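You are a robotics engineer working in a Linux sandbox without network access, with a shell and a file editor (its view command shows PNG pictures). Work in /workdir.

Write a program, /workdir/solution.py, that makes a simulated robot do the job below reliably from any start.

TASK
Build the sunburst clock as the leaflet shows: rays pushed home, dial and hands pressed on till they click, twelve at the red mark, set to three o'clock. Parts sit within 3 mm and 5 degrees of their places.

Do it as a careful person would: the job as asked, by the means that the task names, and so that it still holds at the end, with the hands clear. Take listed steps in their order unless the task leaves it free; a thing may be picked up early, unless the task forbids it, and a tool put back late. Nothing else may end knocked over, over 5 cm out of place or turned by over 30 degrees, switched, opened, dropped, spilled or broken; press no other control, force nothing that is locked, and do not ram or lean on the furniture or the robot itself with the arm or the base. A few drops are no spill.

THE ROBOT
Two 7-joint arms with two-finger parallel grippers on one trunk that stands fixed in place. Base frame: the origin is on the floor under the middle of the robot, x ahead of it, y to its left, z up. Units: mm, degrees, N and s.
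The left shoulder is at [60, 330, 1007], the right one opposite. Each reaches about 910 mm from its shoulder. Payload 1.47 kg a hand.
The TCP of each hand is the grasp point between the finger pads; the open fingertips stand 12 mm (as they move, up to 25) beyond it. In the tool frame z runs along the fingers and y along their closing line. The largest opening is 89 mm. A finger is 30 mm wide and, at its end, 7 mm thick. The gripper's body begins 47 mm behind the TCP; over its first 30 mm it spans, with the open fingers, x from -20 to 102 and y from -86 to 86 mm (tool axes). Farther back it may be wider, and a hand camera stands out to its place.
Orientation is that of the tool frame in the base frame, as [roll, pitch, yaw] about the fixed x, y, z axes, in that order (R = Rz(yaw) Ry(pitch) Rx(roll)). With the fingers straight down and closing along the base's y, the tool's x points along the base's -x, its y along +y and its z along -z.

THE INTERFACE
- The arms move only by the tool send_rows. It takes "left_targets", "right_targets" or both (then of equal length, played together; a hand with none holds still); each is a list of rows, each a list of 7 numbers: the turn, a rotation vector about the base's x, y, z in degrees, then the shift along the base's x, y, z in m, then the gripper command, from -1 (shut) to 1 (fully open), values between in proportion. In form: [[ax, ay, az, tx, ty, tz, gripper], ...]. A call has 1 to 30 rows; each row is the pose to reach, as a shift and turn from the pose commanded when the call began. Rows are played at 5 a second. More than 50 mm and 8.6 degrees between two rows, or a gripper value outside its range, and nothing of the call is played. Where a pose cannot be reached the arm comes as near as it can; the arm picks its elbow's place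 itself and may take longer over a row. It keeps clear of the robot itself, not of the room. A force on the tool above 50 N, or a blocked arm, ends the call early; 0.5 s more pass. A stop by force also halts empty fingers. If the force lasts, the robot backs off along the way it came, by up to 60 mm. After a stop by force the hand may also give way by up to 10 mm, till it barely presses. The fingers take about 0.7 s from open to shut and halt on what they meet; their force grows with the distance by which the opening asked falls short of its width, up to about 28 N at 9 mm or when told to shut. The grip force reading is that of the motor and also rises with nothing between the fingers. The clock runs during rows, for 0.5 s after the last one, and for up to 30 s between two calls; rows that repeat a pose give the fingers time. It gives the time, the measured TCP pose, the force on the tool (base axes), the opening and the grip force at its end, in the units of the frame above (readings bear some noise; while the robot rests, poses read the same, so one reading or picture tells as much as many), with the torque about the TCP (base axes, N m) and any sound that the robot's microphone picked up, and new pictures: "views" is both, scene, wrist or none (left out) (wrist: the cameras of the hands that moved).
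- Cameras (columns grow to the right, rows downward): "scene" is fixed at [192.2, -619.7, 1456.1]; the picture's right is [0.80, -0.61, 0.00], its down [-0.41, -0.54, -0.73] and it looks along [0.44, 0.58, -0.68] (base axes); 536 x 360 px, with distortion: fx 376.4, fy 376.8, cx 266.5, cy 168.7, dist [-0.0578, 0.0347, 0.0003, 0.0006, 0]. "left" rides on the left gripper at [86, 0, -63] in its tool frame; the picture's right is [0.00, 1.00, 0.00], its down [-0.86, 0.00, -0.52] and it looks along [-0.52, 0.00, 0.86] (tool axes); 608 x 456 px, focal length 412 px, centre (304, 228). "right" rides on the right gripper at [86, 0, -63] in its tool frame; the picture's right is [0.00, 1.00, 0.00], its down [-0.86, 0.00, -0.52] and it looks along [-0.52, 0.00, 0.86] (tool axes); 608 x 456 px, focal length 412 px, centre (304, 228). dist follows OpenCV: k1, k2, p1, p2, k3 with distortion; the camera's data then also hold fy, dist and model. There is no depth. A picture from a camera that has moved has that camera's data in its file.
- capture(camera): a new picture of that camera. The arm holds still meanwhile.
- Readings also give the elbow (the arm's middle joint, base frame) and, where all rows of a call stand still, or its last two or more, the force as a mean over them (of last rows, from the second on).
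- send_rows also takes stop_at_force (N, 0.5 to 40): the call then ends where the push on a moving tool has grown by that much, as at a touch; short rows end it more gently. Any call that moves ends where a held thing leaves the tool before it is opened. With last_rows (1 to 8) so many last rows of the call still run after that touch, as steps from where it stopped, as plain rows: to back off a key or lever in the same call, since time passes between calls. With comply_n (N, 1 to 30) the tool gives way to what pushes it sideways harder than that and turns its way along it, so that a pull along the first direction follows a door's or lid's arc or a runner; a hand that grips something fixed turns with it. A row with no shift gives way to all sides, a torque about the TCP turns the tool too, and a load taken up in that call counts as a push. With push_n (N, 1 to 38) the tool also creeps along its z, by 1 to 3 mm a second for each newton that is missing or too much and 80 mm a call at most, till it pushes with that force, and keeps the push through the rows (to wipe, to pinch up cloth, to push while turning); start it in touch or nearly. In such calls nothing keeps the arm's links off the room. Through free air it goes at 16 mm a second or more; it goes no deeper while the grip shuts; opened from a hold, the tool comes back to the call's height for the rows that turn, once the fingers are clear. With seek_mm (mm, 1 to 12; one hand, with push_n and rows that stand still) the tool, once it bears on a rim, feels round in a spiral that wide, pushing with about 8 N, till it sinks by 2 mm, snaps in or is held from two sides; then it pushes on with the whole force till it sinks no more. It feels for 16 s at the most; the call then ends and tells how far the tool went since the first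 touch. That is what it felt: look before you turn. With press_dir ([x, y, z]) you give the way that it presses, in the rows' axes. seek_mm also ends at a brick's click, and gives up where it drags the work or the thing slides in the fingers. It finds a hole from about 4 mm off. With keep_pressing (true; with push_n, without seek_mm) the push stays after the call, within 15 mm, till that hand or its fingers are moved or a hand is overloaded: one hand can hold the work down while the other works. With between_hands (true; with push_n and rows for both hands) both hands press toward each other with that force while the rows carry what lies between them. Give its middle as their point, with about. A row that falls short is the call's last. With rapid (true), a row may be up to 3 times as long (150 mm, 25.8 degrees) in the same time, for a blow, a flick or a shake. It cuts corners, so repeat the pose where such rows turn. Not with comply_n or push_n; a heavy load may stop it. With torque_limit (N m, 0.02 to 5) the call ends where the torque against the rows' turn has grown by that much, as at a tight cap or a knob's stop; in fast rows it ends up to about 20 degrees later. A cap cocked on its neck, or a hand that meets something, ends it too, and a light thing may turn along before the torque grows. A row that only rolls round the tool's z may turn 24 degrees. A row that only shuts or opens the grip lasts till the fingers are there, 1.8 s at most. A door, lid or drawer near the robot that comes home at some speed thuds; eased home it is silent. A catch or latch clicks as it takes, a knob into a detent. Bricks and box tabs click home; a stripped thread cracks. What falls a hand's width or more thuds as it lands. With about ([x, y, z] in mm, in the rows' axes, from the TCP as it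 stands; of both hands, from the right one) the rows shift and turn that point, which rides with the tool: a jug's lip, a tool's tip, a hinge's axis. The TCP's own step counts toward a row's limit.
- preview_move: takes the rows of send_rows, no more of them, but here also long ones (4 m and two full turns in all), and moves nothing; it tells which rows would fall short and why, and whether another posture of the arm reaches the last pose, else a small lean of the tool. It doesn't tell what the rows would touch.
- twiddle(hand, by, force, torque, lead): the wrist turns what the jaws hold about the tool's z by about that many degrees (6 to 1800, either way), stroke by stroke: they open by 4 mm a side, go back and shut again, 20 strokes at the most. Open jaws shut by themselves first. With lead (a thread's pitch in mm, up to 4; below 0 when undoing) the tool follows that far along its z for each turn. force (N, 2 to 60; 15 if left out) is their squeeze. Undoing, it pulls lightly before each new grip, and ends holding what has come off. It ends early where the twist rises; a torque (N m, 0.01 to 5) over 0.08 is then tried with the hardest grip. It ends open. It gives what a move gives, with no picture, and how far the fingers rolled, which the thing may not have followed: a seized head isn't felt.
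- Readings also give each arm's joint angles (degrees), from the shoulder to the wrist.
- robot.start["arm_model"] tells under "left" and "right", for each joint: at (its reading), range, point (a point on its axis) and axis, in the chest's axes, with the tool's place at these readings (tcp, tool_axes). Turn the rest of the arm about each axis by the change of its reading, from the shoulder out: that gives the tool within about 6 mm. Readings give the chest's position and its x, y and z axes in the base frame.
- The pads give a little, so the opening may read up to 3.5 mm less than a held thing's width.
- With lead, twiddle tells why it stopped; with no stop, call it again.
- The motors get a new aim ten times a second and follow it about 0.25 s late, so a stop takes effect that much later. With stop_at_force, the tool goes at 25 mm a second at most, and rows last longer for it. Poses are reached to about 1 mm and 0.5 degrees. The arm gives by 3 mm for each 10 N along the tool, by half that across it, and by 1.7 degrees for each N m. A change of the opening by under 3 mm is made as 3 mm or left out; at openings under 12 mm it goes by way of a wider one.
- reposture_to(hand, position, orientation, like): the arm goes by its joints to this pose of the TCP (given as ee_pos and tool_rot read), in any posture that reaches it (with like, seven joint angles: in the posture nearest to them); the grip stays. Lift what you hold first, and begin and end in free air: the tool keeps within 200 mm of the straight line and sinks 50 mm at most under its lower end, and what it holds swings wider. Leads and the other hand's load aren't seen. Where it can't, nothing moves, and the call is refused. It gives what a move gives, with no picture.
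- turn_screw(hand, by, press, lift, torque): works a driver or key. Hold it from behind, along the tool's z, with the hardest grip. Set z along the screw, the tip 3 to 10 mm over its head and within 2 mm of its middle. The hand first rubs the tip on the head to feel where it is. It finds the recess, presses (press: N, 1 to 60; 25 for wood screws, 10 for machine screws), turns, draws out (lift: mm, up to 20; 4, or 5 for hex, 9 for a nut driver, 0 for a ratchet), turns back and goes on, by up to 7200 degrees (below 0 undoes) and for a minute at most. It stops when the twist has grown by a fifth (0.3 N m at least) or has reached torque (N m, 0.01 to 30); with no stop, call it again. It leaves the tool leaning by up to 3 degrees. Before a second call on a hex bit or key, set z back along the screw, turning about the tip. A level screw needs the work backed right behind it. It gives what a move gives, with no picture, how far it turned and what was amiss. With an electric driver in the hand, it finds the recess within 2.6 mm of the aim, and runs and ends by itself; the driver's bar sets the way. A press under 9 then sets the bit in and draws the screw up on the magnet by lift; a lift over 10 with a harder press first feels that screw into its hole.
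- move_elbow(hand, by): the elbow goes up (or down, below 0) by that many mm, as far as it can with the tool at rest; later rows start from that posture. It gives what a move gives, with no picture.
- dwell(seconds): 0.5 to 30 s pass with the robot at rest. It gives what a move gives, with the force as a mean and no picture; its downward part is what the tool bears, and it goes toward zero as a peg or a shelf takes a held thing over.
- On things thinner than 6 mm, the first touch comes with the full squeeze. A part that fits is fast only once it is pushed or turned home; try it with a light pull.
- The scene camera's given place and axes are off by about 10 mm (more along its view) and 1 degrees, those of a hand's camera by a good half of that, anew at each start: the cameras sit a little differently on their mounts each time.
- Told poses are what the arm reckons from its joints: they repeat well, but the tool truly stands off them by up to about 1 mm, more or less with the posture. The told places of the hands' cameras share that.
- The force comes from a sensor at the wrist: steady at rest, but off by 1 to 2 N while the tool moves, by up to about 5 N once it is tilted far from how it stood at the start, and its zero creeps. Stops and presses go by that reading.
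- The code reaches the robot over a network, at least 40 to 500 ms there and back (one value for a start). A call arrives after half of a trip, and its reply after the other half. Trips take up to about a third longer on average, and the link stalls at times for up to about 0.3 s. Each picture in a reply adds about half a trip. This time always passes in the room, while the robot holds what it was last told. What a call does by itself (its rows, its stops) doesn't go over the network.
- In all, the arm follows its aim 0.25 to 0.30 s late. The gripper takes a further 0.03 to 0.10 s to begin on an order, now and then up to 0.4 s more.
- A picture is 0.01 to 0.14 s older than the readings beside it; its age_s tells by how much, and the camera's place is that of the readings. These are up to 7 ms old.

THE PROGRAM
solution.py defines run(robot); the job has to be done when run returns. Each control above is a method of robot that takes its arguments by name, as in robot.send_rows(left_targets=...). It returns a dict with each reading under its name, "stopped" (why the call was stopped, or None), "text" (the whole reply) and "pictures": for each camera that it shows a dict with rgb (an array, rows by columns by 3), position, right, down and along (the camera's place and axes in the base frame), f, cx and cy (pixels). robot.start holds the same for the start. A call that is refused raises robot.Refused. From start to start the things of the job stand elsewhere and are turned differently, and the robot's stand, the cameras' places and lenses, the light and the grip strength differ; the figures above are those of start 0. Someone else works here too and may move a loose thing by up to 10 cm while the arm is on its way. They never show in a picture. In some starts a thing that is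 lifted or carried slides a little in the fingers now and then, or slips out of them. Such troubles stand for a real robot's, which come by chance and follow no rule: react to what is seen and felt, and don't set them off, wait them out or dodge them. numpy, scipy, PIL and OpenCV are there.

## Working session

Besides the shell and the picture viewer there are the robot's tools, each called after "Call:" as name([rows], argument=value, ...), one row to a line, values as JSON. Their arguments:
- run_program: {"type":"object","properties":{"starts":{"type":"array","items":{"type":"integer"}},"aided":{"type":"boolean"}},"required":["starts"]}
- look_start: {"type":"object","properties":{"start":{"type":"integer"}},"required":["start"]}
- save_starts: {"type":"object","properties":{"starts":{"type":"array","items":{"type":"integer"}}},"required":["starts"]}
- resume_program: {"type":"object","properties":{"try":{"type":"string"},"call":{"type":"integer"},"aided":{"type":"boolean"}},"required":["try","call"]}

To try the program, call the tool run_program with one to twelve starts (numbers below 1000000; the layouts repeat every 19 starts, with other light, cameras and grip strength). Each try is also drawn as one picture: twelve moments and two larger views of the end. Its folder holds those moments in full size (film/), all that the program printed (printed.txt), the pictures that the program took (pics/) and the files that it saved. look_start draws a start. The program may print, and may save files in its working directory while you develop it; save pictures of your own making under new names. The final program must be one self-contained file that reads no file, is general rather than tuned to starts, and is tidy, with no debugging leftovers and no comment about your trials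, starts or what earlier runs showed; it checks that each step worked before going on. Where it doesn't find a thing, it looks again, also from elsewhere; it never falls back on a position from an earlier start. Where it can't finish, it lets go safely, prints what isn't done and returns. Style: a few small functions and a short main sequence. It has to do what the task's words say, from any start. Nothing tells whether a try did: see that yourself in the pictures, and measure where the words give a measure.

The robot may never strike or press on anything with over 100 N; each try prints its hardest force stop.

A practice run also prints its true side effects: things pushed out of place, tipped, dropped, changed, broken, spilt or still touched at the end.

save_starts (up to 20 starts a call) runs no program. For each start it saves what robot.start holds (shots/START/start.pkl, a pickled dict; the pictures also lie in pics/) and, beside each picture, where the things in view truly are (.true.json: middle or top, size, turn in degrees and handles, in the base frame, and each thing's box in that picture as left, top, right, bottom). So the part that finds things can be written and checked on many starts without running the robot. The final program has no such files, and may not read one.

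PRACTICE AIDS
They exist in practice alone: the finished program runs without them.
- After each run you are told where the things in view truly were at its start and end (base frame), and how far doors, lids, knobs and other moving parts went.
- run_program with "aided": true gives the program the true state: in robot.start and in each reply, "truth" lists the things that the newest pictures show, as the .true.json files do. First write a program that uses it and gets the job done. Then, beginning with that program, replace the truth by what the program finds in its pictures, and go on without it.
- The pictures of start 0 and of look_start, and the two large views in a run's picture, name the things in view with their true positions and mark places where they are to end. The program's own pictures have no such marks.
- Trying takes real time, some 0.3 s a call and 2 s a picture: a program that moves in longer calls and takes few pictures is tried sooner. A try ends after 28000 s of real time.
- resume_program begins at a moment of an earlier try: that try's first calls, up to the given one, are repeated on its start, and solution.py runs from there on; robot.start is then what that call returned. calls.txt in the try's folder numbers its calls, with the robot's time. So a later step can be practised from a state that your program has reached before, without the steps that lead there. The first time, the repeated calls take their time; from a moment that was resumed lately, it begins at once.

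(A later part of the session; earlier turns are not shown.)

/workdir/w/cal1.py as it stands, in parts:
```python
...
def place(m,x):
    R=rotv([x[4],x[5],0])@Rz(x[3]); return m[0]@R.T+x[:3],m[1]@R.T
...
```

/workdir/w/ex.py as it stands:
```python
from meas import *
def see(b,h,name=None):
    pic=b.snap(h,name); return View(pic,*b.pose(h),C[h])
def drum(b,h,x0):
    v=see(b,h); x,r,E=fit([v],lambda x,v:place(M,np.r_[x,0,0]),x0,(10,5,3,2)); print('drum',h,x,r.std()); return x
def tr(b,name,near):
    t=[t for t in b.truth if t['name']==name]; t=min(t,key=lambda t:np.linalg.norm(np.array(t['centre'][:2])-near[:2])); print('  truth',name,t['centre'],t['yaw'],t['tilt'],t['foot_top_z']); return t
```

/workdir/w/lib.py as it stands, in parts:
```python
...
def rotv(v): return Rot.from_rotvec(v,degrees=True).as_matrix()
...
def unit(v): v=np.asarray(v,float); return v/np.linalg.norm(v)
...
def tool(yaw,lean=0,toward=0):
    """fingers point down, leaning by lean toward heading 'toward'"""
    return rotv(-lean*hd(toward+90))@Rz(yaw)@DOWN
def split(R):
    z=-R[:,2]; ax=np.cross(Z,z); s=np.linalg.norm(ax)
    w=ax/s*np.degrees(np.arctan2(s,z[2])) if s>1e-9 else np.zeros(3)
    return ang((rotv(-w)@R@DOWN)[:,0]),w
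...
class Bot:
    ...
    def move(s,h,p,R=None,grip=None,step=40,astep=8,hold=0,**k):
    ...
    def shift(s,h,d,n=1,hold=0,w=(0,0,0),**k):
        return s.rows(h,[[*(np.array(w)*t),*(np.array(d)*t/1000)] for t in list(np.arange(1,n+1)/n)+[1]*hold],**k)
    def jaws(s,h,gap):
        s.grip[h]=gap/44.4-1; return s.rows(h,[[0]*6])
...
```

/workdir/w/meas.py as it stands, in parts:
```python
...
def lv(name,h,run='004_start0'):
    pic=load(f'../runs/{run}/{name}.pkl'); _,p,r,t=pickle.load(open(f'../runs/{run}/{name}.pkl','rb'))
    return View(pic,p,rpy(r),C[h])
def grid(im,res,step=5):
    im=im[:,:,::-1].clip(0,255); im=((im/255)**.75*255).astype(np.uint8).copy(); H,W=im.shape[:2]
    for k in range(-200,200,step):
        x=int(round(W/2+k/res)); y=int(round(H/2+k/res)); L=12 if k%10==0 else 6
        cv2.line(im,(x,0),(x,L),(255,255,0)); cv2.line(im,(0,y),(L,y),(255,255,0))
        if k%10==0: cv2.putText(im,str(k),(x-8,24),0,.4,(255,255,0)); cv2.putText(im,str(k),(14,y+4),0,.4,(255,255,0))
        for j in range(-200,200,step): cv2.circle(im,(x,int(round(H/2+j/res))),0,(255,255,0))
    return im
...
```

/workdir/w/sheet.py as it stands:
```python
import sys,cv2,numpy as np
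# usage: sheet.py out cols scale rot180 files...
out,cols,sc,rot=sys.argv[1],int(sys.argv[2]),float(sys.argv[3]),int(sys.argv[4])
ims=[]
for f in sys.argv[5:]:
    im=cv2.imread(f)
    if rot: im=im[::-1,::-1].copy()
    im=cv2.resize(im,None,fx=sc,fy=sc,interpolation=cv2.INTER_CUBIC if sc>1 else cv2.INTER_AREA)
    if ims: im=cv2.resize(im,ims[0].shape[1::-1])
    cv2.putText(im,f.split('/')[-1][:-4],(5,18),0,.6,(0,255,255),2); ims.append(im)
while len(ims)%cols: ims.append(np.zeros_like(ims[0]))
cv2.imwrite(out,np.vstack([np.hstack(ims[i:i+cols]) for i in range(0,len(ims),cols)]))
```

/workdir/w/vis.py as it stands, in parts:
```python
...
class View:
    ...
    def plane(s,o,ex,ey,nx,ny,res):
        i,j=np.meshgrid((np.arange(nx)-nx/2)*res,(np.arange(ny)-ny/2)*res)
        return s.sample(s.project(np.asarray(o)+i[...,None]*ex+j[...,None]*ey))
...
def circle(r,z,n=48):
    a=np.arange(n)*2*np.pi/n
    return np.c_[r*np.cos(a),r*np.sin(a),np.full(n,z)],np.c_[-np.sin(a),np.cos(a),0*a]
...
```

```bash
cd /workdir/w; cat > meas2.py <<'E'
from parts import *
V=[lv(f'dial{i}','right') for i in range(3)]
# face circle
def mod(x,v): return place(circle(x[5],0,90),np.r_[x[:3],0,x[3],x[4]])
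x,r,E=fit(V,mod,[830,-400,746,9,2,61],(10,5,3,2)); print(x,r.std())
for v in V:
    y,r,E=fit([v],lambda y,v:mod(np.r_[y,x[5]],v),x[:5],(3,2)); print(y,r.std())
R=rotv([x[3],x[4],0])
v=V[1]; y,r,E=fit([v],lambda y,v:mod(np.r_[y,x[5]],v),x[:5],(3,2)); R=rotv([y[3],y[4],0])@Rz(24)
a=grid(v.plane(y[:3],R@hd(-90),R@hd(180),900,900,.16),.16)
v=V[2]; y,r,E=fit([v],lambda y,v:mod(np.r_[y,x[5]],v),x[:5],(3,2)); R=rotv([y[3],y[4],0])
d=R.T@(v.pos-y[:3]); d[2]=0; d=R@unit(d); l=np.cross(R[:,2],d); print('elev',np.degrees(np.arcsin(unit(v.pos-y[:3])@R[:,2])))
b=grid(v.plane(y[:3],l,-R[:,2],500,450,.08),.08)
c=grid(v.plane(y[:3]+d*66,l,-R[:,2],500,450,.08),.08)
cv2.imwrite('a.png',np.hstack([a,np.vstack([b,c])]))
E
python3 meas2.py
```

```text
[ 829.78 -399.16  747.84    9.03    1.76   61.38] 1.2166382988633655
[ 830.93 -398.66  745.67    9.81    1.76] 0.21859164275688708
[ 829.53 -398.95  748.3     8.94    1.95] 1.0163393055308807
[ 828.72 -398.74  748.97    9.38    2.2 ] 1.2867428028519041
elev 32.509300347573216
```

View /workdir/w/a.png

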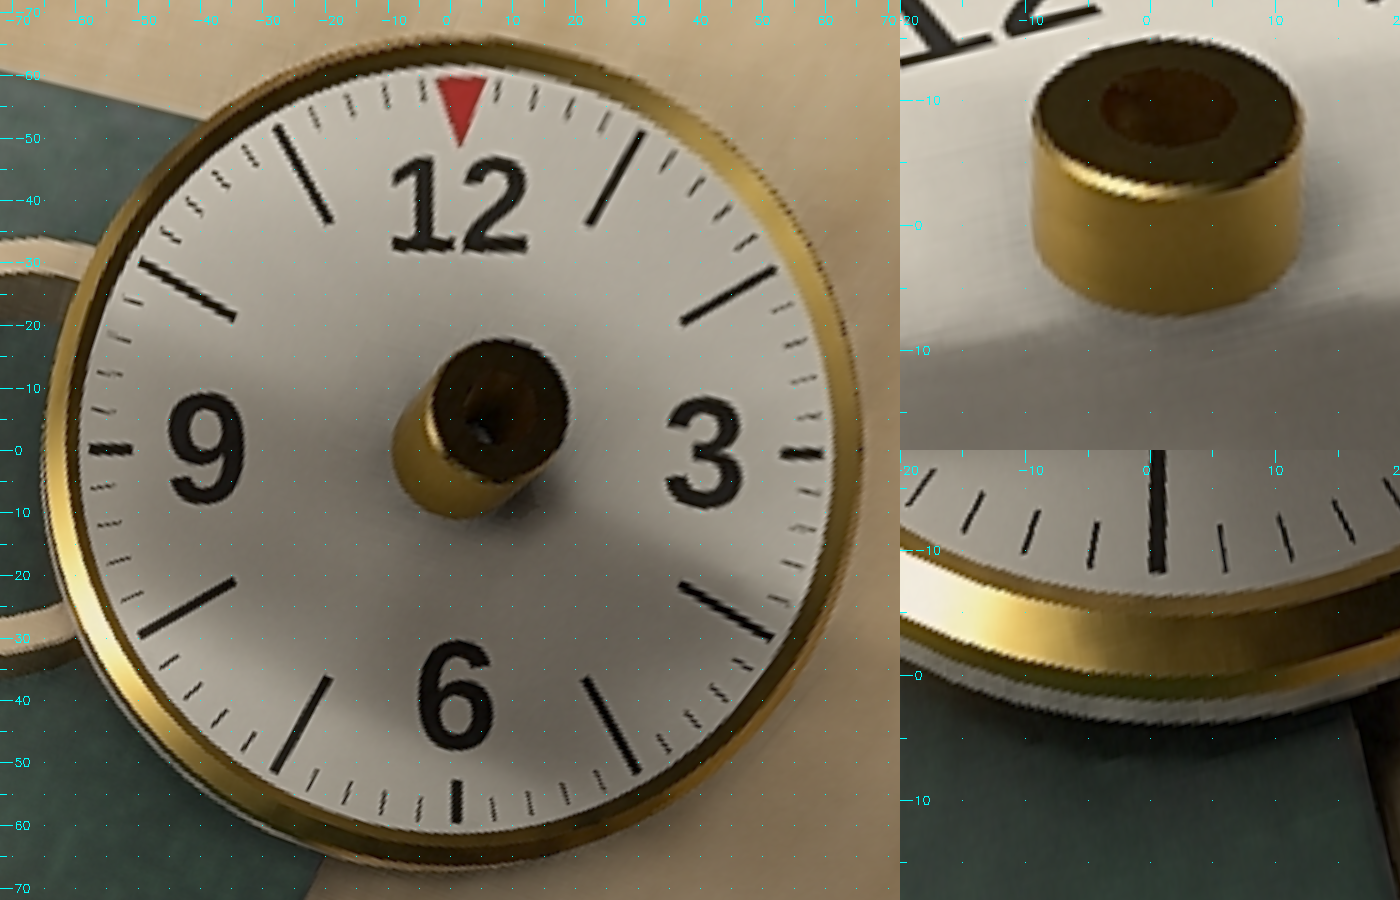

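```bash
cd /workdir; cat >> w/ex.py <<'E'
def extra(b): return b.last['text'].split('chest axes')[1].split('\n')[1:]
def st(b,h,tag=''):
    L=b.last; print(tag,L[h+'_ee_pos'],L[h+'_wrist_force'],L[h+'_wrist_torque'],L[h+'_finger_gap'],[e[:90] for e in extra(b)])
E
cat > solution.py <<'E'
import sys,os
sys.path.insert(0,'/workdir/w')
from ex import *
from parts import *
def run(robot):
    b=Bot(robot); h='right'
    b.move('left',[450,400,1000])
    F=np.array([830,-399.3,745.5]); Rd=rotv([9.5,1.8,0])   # face centre
    lean=40; R=Rd@tool(175,lean,-5)
    corner=np.array([-15,0,25.4]); 
    tcp=F+Rd[:,2]*1.5+Rd@hd(-5)*-1.5-R@corner
    b.move(h,[650,-400,900],tool(175),grip=40/44.4-1)
    b.move(h,tcp+[-30,0,90],R); see(b,h,'d_pre')
    b.move(h,tcp+Rd[:,2]*15,R); b.move(h,tcp-Rd[:,2]*3,R,step=3,stop_at_force=2); st(b,h,'down'); print(tcp)
    b.shift(h,Rd[:,2]*1); b.jaws(h,0); st(b,h,'grip'); see(b,h,'d_held0'); tr(b,'clock dial',F)
    b.shift(h,[-20,0,60],4); st(b,h,'lift'); see(b,h,'d_held1'); tr(b,'clock dial',F)
    R=tool(205,lean,25); D=np.array([633,-76,754.])
    tcp=D+[0,0,4+1.5]-hd(25)*1.5-R@corner
    b.move(h,tcp+[0,0,45],R); st(b,h,'over'); see(b,h,'d_held2'); t=tr(b,'clock dial',F)
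    d=np.r_[D[:2]-t['centre'][:2],0]; b.shift(h,d)
    b.shift(h,[0,0,-16],4,stop_at_force=3); st(b,h,'tip')
    for i in range(22):
        b.shift(h,[0,0,-2],1,hold=2); st(b,h,i)
        if b.last[h+'_wrist_force'][2]>25: break
    see(b,h,'d_held3'); tr(b,'clock dial',F);tr(b,'clock drum',F)
E
```

```text
(no output)
```

Call:
run_program(starts=[0], aided=true)

```text
start 0: the program ran to its end; ended at 54 s after 39 calls; force stops 0; side effects: sun dial is still touched; picture: runs/011_start0/film.png
truly, at the start (base frame, mm): clock drum middle [633.0, -76.0, 756.0], turned 108.0 degrees; walnut ray middle [556.0, 291.0, 752.0], turned -100.0 degrees; brass rod middle [540.0, -324.0, 750.0], turned -90.0 degrees; walnut ray middle [601.0, 283.0, 752.0], turned -100.0 degrees; brass rod middle [500.0, -346.0, 737.0], turned -85.0 degrees; walnut ray middle [646.0, 275.0, 752.0], turned -100.0 degrees; brass rod middle [610.0, -324.0, 750.0], turned -90.0 degrees; walnut ray middle [692.0, 267.0, 752.0], turned -100.0 degrees; brass rod middle [645.0, -324.0, 750.0], turned -90.0 degrees; walnut ray middle [737.0, 260.0, 752.0], turned -100.0 degrees; brass rod middle [680.0, -324.0, 750.0], turned -90.0 degrees; walnut ray middle [782.0, 252.0, 752.0], turned -100.0 degrees; brass rod middle [715.0, -324.0, 750.0], turned -90.0 degrees; clock dial middle [830.0, -400.0, 748.0], turned -66.0 degrees; short hour hand middle [633.0, 383.0, 742.0], turned -10.0 degrees; long minute hand middle [750.0, 363.0, 743.0], turned -100.0 degrees
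truly, at the end (base frame, mm): clock drum middle [633.0, -77.0, 756.0], turned 108.0 degrees; walnut ray middle [556.0, 291.0, 752.0], turned -100.0 degrees; brass rod middle [540.0, -324.0, 750.0], turned -90.0 degrees; walnut ray middle [601.0, 283.0, 752.0], turned -100.0 degrees; brass rod middle [500.0, -346.0, 737.0], turned -85.0 degrees; walnut ray middle [646.0, 275.0, 752.0], turned -100.0 degrees; brass rod middle [610.0, -324.0, 750.0], turned -90.0 degrees; walnut ray middle [692.0, 267.0, 752.0], turned -100.0 degrees; brass rod middle [645.0, -324.0, 750.0], turned -90.0 degrees; walnut ray middle [737.0, 260.0, 752.0], turned -100.0 degrees; brass rod middle [680.0, -324.0, 750.0], turned -90.0 degrees; walnut ray middle [782.0, 252.0, 752.0], turned -100.0 degrees; brass rod middle [715.0, -324.0, 750.0], turned -90.0 degrees; clock dial middle [634.0, -77.0, 762.0], turned -42.0 degrees; short hour hand middle [633.0, 383.0, 742.0], turned -10.0 degrees; long minute hand middle [750.0, 363.0, 743.0], turned -100.0 degrees
sked; the commanded pose now lies on the row's line, as far along as the tool got [6.7, 58.1, -14.9, 76.0, 64.9, 16.3, -47.1]
down [824.9, -403.4, 774.1] [0.2, -0.3, 0.5] [0.05, -0.05, 0.01] 39.6 ['stopped in row 6 (right hand): the force on the tool changed by as much as was asked; the ']
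[ 824.65 -403.82  775.95]
grip [825.0, -403.7, 774.8] [0.1, -0.6, 0.3] [0.07, -0.07, 0.01] 20.5 []
  truth clock dial [830.0, -400.0, 748.0] -72.0 10 [728.0, 768.0]
lift [804.8, -403.7, 834.6] [0.0, -0.4, -0.5] [0.06, -0.07, 0.02] 20.5 []
  truth clock dial [810.0, -400.0, 808.0] -72.0 10 [788.0, 828.0]
over [627.1, -78.2, 834.5] [-0.1, -0.4, -0.1] [0.04, -0.04, 0.02] 20.5 []
  truth clock dial [633.0, -75.0, 808.0] -42.0 0 [801.0, 815.0]
tip [626.8, -79.9, 818.7] [-0.3, -0.6, 0.0] [0.06, -0.05, 0.03] 20.5 []
0 [626.9, -79.7, 815.9] [-0.2, -0.5, -0.3] [0.06, -0.07, 0.02] 20.5 []
1 [627.0, -79.8, 813.8] [-0.2, -0.7, -0.1] [0.07, -0.05, 0.04] 20.5 []
2 [627.1, -79.8, 811.6] [-0.1, -0.4, -0.3] [0.05, -0.05, 0.03] 20.5 []
3 [627.1, -79.7, 810.3] [0.0, -0.4, -0.2] [0.04, -0.03, 0.03] 20.5 []
4 [627.2, -80.0, 808.0] [-0.1, -0.3, -0.3] [0.04, -0.05, 0.02] 20.5 []
5 [627.1, -79.9, 806.0] [-0.1, -0.4, -0.5] [0.06, -0.07, 0.02] 20.5 []
6 [627.1, -79.9, 803.8] [-0.3, -0.3, -0.3] [0.04, -0.07, 0.01] 20.5 []
7 [627.4, -79.8, 801.8] [0.0, -0.4, -0.2] [0.04, -0.03, 0.03] 20.5 []
8 [627.2, -79.2, 799.9] [-0.6, 0.9, 0.6] [0.09, -0.07, 0.03] 20.5 []
9 [627.4, -79.9, 797.9] [-0.1, -0.3, 0.0] [0.02, -0.03, 0.01] 20.5 []
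10 [627.3, -79.6, 796.0] [-0.1, -0.3, -0.3] [0.03, -0.05, 0.01] 20.5 []
11 [627.5, -79.6, 793.8] [0.0, -0.4, -0.1] [0.04, -0.02, 0.03] 20.5 []
12 [627.6, -79.5, 791.4] [-0.2, -0.3, -0.2] [0.03, -0.05, 0.01] 20.5 []
13 [627.5, -79.2, 790.1] [-0.2, -0.4, -0.2] [0.04, -0.05, 0.02] 20.5 []
14 [627.7, -79.5, 789.0] [-0.1, -0.3, 2.6] [-0.06, -0.12, 0.02] 20.5 []
15 [627.6, -79.6, 788.9] [-0.2, 0.1, 5.4] [-0.06, -0.09, 0.02] 20.5 []
16 [627.8, -79.5, 788.9] [-2.3, -1.1, 9.1] [-0.03, -0.05, 0.03] 20.5 []
17 [627.8, -79.5, 788.8] [-2.8, -0.8, 11.6] [-0.02, -0.04, 0.02] 20.5 []
18 [627.8, -79.5, 788.7] [-4.3, -1.4, 14.6] [0.01, -0.04, 0.02] 20.5 []
19 [627.8, -79.5, 788.6] [-5.7, -2.2, 17.8] [0.03, -0.02, 0.02] 20.5 []
20 [627.8, -79.5, 788.6] [-7.2, -3.1, 21.0] [0.07, -0.01, 0.03] 20.5 []
21 [627.7, -79.2, 788.2] [-8.6, -3.5, 24.2] [0.1, 0.02, 0.03] 20.5 []
  truth clock dial [634.0, -77.0, 762.0] -42.0 0 [755.0, 769.0]
  truth clock drum [633.0, -77.0, 756.0] 108.0 0 [730.0, 783.0]
```

```bash
cd /workdir; R=$(ls -d runs/* | tail -1); head -14 $R/printed.txt | cut -c1-200;  python3 w/sheet.py w/a.png 3 0.8 0 $R/d_pre.png $R/d_held[13].png
```

```text
move right [ 824.6 -403.3  773. ] err [ 0.3 -0.1  1.1] 0.3 stopped in row 6 (right hand): the force on the tool changed by as much as was asked; the commanded pose now lies on the row's line, as far a
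down [824.9, -403.4, 774.1] [0.2, -0.3, 0.5] [0.05, -0.05, 0.01] 39.6 ['stopped in row 6 (right hand): the force on the tool changed by as much as was asked; the ']
[ 824.65 -403.82  775.95]
grip [825.0, -403.7, 774.8] [0.1, -0.6, 0.3] [0.07, -0.07, 0.01] 20.5 []
  truth clock dial [830.0, -400.0, 748.0] -72.0 10 [728.0, 768.0]
lift [804.8, -403.7, 834.6] [0.0, -0.4, -0.5] [0.06, -0.07, 0.02] 20.5 []
  truth clock dial [810.0, -400.0, 808.0] -72.0 10 [788.0, 828.0]
over [627.1, -78.2, 834.5] [-0.1, -0.4, -0.1] [0.04, -0.04, 0.02] 20.5 []
  truth clock dial [633.0, -75.0, 808.0] -42.0 0 [801.0, 815.0]
tip [626.8, -79.9, 818.7] [-0.3, -0.6, 0.0] [0.06, -0.05, 0.03] 20.5 []
0 [626.9, -79.7, 815.9] [-0.2, -0.5, -0.3] [0.06, -0.07, 0.02] 20.5 []
1 [627.0, -79.8, 813.8] [-0.2, -0.7, -0.1] [0.07, -0.05, 0.04] 20.5 []
2 [627.1, -79.8, 811.6] [-0.1, -0.4, -0.3] [0.05, -0.05, 0.03] 20.5 []
3 [627.1, -79.7, 810.3] [0.0, -0.4, -0.2] [0.04, -0.03, 0.03] 20.5 []
```

View /workdir/w/a.png

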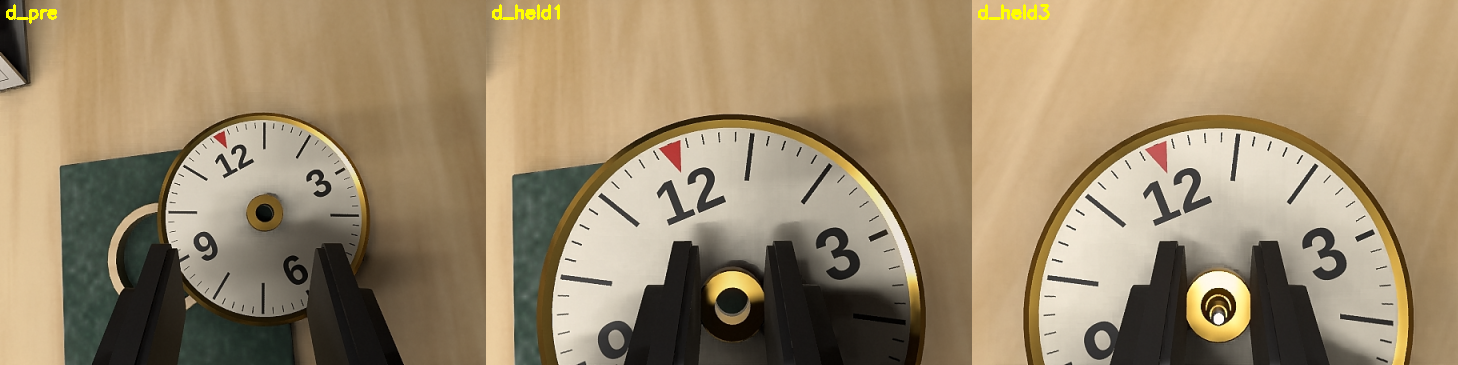

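```bash
cd /workdir; ls; ls w; cat w/lib.py; cat w/vis.py
```

```text
pics
runs
shots
solution.py
start0
w
__pycache__
a.png
b.png
cal1.py
ex.py
lib.py
m0.png
m1.png
meas.py
meas2.py
mont.py
parts.py
sheet.py
vis.py
import numpy as np, cv2, pickle
from scipy.spatial.transform import Rotation as Rot
CAM_POS=np.array([86.,0,-63]); 
CAM_AX=np.array([[0,1,0],[-0.8566,0,-0.5161],[-0.5161,0,0.8566]])
def rpy(r): return Rot.from_euler('xyz',r,degrees=True).as_matrix()
def rotv(v): return Rot.from_rotvec(v,degrees=True).as_matrix()
def rvec(R): return Rot.from_matrix(R).as_rotvec(degrees=True)
def Rz(a): return rotv([0,0,a])
DOWN=np.diag([-1.,1,-1]); Z=np.array([0,0,1.])
def unit(v): v=np.asarray(v,float); return v/np.linalg.norm(v)
def hd(a): return np.array([np.cos(np.radians(a)),np.sin(np.radians(a)),0])
def ang(v): return np.degrees(np.arctan2(v[1],v[0]))
def tool(yaw,lean=0,toward=0):
    """fingers point down, leaning by lean toward heading 'toward'"""
    return rotv(-lean*hd(toward+90))@Rz(yaw)@DOWN
def split(R):
    z=-R[:,2]; ax=np.cross(Z,z); s=np.linalg.norm(ax)
    w=ax/s*np.degrees(np.arctan2(s,z[2])) if s>1e-9 else np.zeros(3)
    return ang((rotv(-w)@R@DOWN)[:,0]),w
SIDE={'left':1,'right':-1}
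def wind(h,p,yaw,slack=0):
    s=SIDE[h]; a=ang(np.asarray(p)-[60,330*s,0])
    return a+s*((s*(yaw-a)+slack)%360-slack)
class Bot:
    def __init__(s,robot):
        s.r=robot; s.last=robot.start; s.grip={h:(1. if robot.start[h+'_finger_gap']>85 else -1.) for h in SIDE}; s.n=0
    def pose(s,h): return np.array(s.last[h+'_ee_pos']),rpy(s.last[h+'_tool_rot'])
    def call(s,name,**k):
        s.last=getattr(s.r,name)(**k); return s.last
    def rows(s,h,rows,**k):
        return s.call('send_rows',**{h+'_targets':[[float(v) for v in x]+[float(s.grip[h])] for x in rows]},**k)
    def move(s,h,p,R=None,grip=None,step=40,astep=8,hold=0,**k):
        p=np.asarray(p,float)
        if grip is not None: s.grip[h]=grip
        if R is None: R=s.pose(h)[1]
        while True:
            p0,R0=s.pose(h)
            y0,w0=split(R0); y1,w1=split(R); sd=SIDE[h]
            q7=s.last[h+'_joint angles'][6]; a0=ang(p0-[60,330*sd,0])
            est=a0+sd*(q7+180); y0=est+(y0-est+180)%360-180
            y1=wind(h,p,y1,12)
            d=p-p0
            n=int(max(1,np.ceil(np.linalg.norm(d)/step),np.ceil(np.hypot(y1-y0,np.linalg.norm(w1-w0))/astep)))
            ts=list(np.arange(1,n+1)/n)+[1]*hold
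            part=len(ts)>20 and abs(y1-y0)>150 or len(ts)>30
            if part: ts=ts[:18]
            r=s.rows(h,[[*rvec(rotv(w0+(w1-w0)*t)@Rz(y0+(y1-y0)*t)@DOWN@R0.T),*(d*t/1000)] for t in ts],**k)
            if not part or r['stopped'] or np.linalg.norm(s.pose(h)[0]-p0-d*ts[-1])>10: break
        p1,R1=s.pose(h)
        e=np.linalg.norm(p1-p); ea=Rot.from_matrix(R@R1.T).magnitude()*57.3
        if r['stopped'] or e>2 or ea>1: print('move',h,np.round(p,1),'err',np.round(p1-p,1),round(ea,1),r['stopped'],r[h+'_joint angles'])
        return r
    def shift(s,h,d,n=1,hold=0,w=(0,0,0),**k):
        return s.rows(h,[[*(np.array(w)*t),*(np.array(d)*t/1000)] for t in list(np.arange(1,n+1)/n)+[1]*hold],**k)
    def jaws(s,h,gap):
        s.grip[h]=gap/44.4-1; return s.rows(h,[[0]*6])
    def show(s,h,tag=''):
        r=s.last; print(tag,h[0],r[h+'_ee_pos'],r[h+'_tool_rot'],'F',r[h+'_wrist_force'],'T',r[h+'_wrist_torque'],'gap',r[h+'_finger_gap'],r[h+'_finger_force'],r['stopped'] or '',[ (k,v) for k,v in r.items() if not k.startswith(('left','right','chest')) and k not in('text','pictures','truth','stopped','clock','arm_model')] or '')
    def snap(s,h,name=None):
        r=s.r.capture(camera=h); pic=r['pictures'][h]; s.truth=r.get('truth')
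        if name:
            pickle.dump((pic,{k:v for k,v in s.last.items() if k!='pictures'},r.get('truth')),open(name+'.pkl','wb')); cv2.imwrite(name+'.png',pic['rgb'][:,:,::-1])
        return pic
    def look(s,h,target,dist,R,name=None):
        p=np.asarray(target,float)-R@CAM_AX[2]*dist-R@CAM_POS
        s.move(h,p,R)
        return s.snap(h,name)
def ray(pic,u,v):
    d=np.array(pic['along'])+np.array(pic['right'])*(u-pic['cx'])/pic['f']+np.array(pic['down'])*(v-pic['cy'])/pic['f']
    return np.array(pic['position'],float),d
def on_z(pic,u,v,z):
    o,d=ray(pic,u,v); return o+d*(z-o[2])/d[2]
def proj(pic,P):
    d=np.asarray(P,float)-pic['position']; z=d@pic['along']
    return np.stack([pic['cx']+pic['f']*(d@pic['right'])/z,pic['cy']+pic['f']*(d@pic['down'])/z],-1)
def load(f): return pickle.load(open(f,'rb'))[0]
from lib import *
from scipy.optimize import least_squares
from scipy import ndimage, fft
class View:
    def __init__(s,pic,p,R,cal=np.zeros(6)):
        s.rgb=pic['rgb'].astype(np.float32); s.f=pic['f']; s.c=np.array([pic['cx'],pic['cy']])-0.5
        s.p,s.R=np.array(p,float),R; s.mount(cal)
    def mount(s,cal):
        s.pos=s.p+s.R@(CAM_POS+cal[:3]); s.axes=rotv(cal[3:6])@Rot.from_matrix(CAM_AX).as_matrix()@s.R.T
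    def project(s,P):
        d=(np.asarray(P)-s.pos)@s.axes.T
        return s.c+s.f*d[...,:2]/d[...,2:]
    def sight(s,uv):
        uv=(np.asarray(uv,float)-s.c)/s.f
        return uv@s.axes[:2]+s.axes[2]
    def on_level(s,uv,z):
        d=s.sight(uv); return s.pos+d*((z-s.pos[2])/d[...,2:])
    def sample(s,uv):
        uv=np.asarray(uv,np.float32)
        return cv2.remap(s.rgb,uv[...,0],uv[...,1],cv2.INTER_LINEAR,borderMode=cv2.BORDER_REPLICATE)
    def plane(s,o,ex,ey,nx,ny,res):
        i,j=np.meshgrid((np.arange(nx)-nx/2)*res,(np.arange(ny)-ny/2)*res)
        return s.sample(s.project(np.asarray(o)+i[...,None]*ex+j[...,None]*ey))
def loadv(f,h,cal=np.zeros(6),told=False):
    pic,r,t=pickle.load(open(f,'rb'))
    p,R=np.array(r[h+'_ee_pos']),rpy(r[h+'_tool_rot'])
    if told:
        A=Rot.from_matrix(np.array([pic['right'],pic['down'],pic['along']])).as_matrix(); R=A.T@Rot.from_matrix(CAM_AX).as_matrix(); p=pic['position']-R@CAM_POS
    v=View(pic,p,R,cal); v.truth=t; v.r=r; return v
def poly(c,z,n=8,closed=True):
    c=np.c_[np.array(c,float),np.full(len(c),z)]; P=[];T=[]
    for a,b in list(zip(c,np.roll(c,-1,0)))[:None if closed else -1]:
        t=np.linspace(.12,.88,n)[:,None]; P.append(a+(b-a)*t); T.append(np.tile(unit(b-a),(n,1)))
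    return np.vstack(P),np.vstack(T)
def circle(r,z,n=48):
    a=np.arange(n)*2*np.pi/n
    return np.c_[r*np.cos(a),r*np.sin(a),np.full(n,z)],np.c_[-np.sin(a),np.cos(a),0*a]
def join(*a): return np.vstack([x[0] for x in a]),np.vstack([x[1] for x in a])
def edges(v,P,T,reach):
    uv=v.project(P); t=v.project(P+T*.1)-uv; t/=np.linalg.norm(t,axis=1)[:,None]; n=np.c_[-t[:,1],t[:,0]]
    s=np.arange(-reach-2,reach+2.01,.5)
    prof=sum(v.sample(uv[:,None]+s[:,None]*n[:,None]+k*t[:,None]) for k in (-1.5,-.5,.5,1.5))/4
    g=np.linalg.norm(ndimage.gaussian_filter1d(prof,1.6,axis=1,order=1),axis=2)*2
    k=np.argmax((g*(1-.3*(s/(reach+2))**2))[:,4:-4],1)+4; i=np.arange(len(k))
    a,b,c=g[i,k-1],g[i,k],g[i,k+1]
    off=s[k]+.5*np.clip((a-c)/(2*np.minimum(a-2*b+c,-1e-6)),-1,1)
    ok=(b>3)&(uv>3).all(1)&(uv<[604,452]).all(1)
    return uv+off[:,None]*n,n,ok
def fit(views,model,x,reaches=(12,6,3,2),prior=None):
    x=np.array(x,float)
    for reach in reaches:
        E=[edges(v,*model(x,v),reach) for v in views]
        def res(x): return np.concatenate([((v.project(model(x,v)[0])-e)*n).sum(1)[ok] for v,(e,n,ok) in zip(views,E)]+([prior(x)] if prior else []))
        o=least_squares(res,x,loss='cauchy',f_scale=max(.4,reach/5)); x=o.x
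    return x,o.fun,E
def draw(v,P,out,sc=2,crop=True):
    im=cv2.resize(v.rgb[:,:,::-1].astype(np.uint8),None,fx=sc,fy=sc,interpolation=cv2.INTER_CUBIC)
    uv=(v.project(P)+.5)*sc-.5
    for q in uv: cv2.circle(im,tuple(int(round(a*16)) for a in q),16,(255,255,0),-1,cv2.LINE_AA,4)
    if crop:
        a=np.maximum(uv.min(0)-40,0).astype(int); b=(uv.max(0)+40).astype(int); im=im[a[1]:b[1],a[0]:b[0]]
    if out: cv2.imwrite(out,im)
    return im
```

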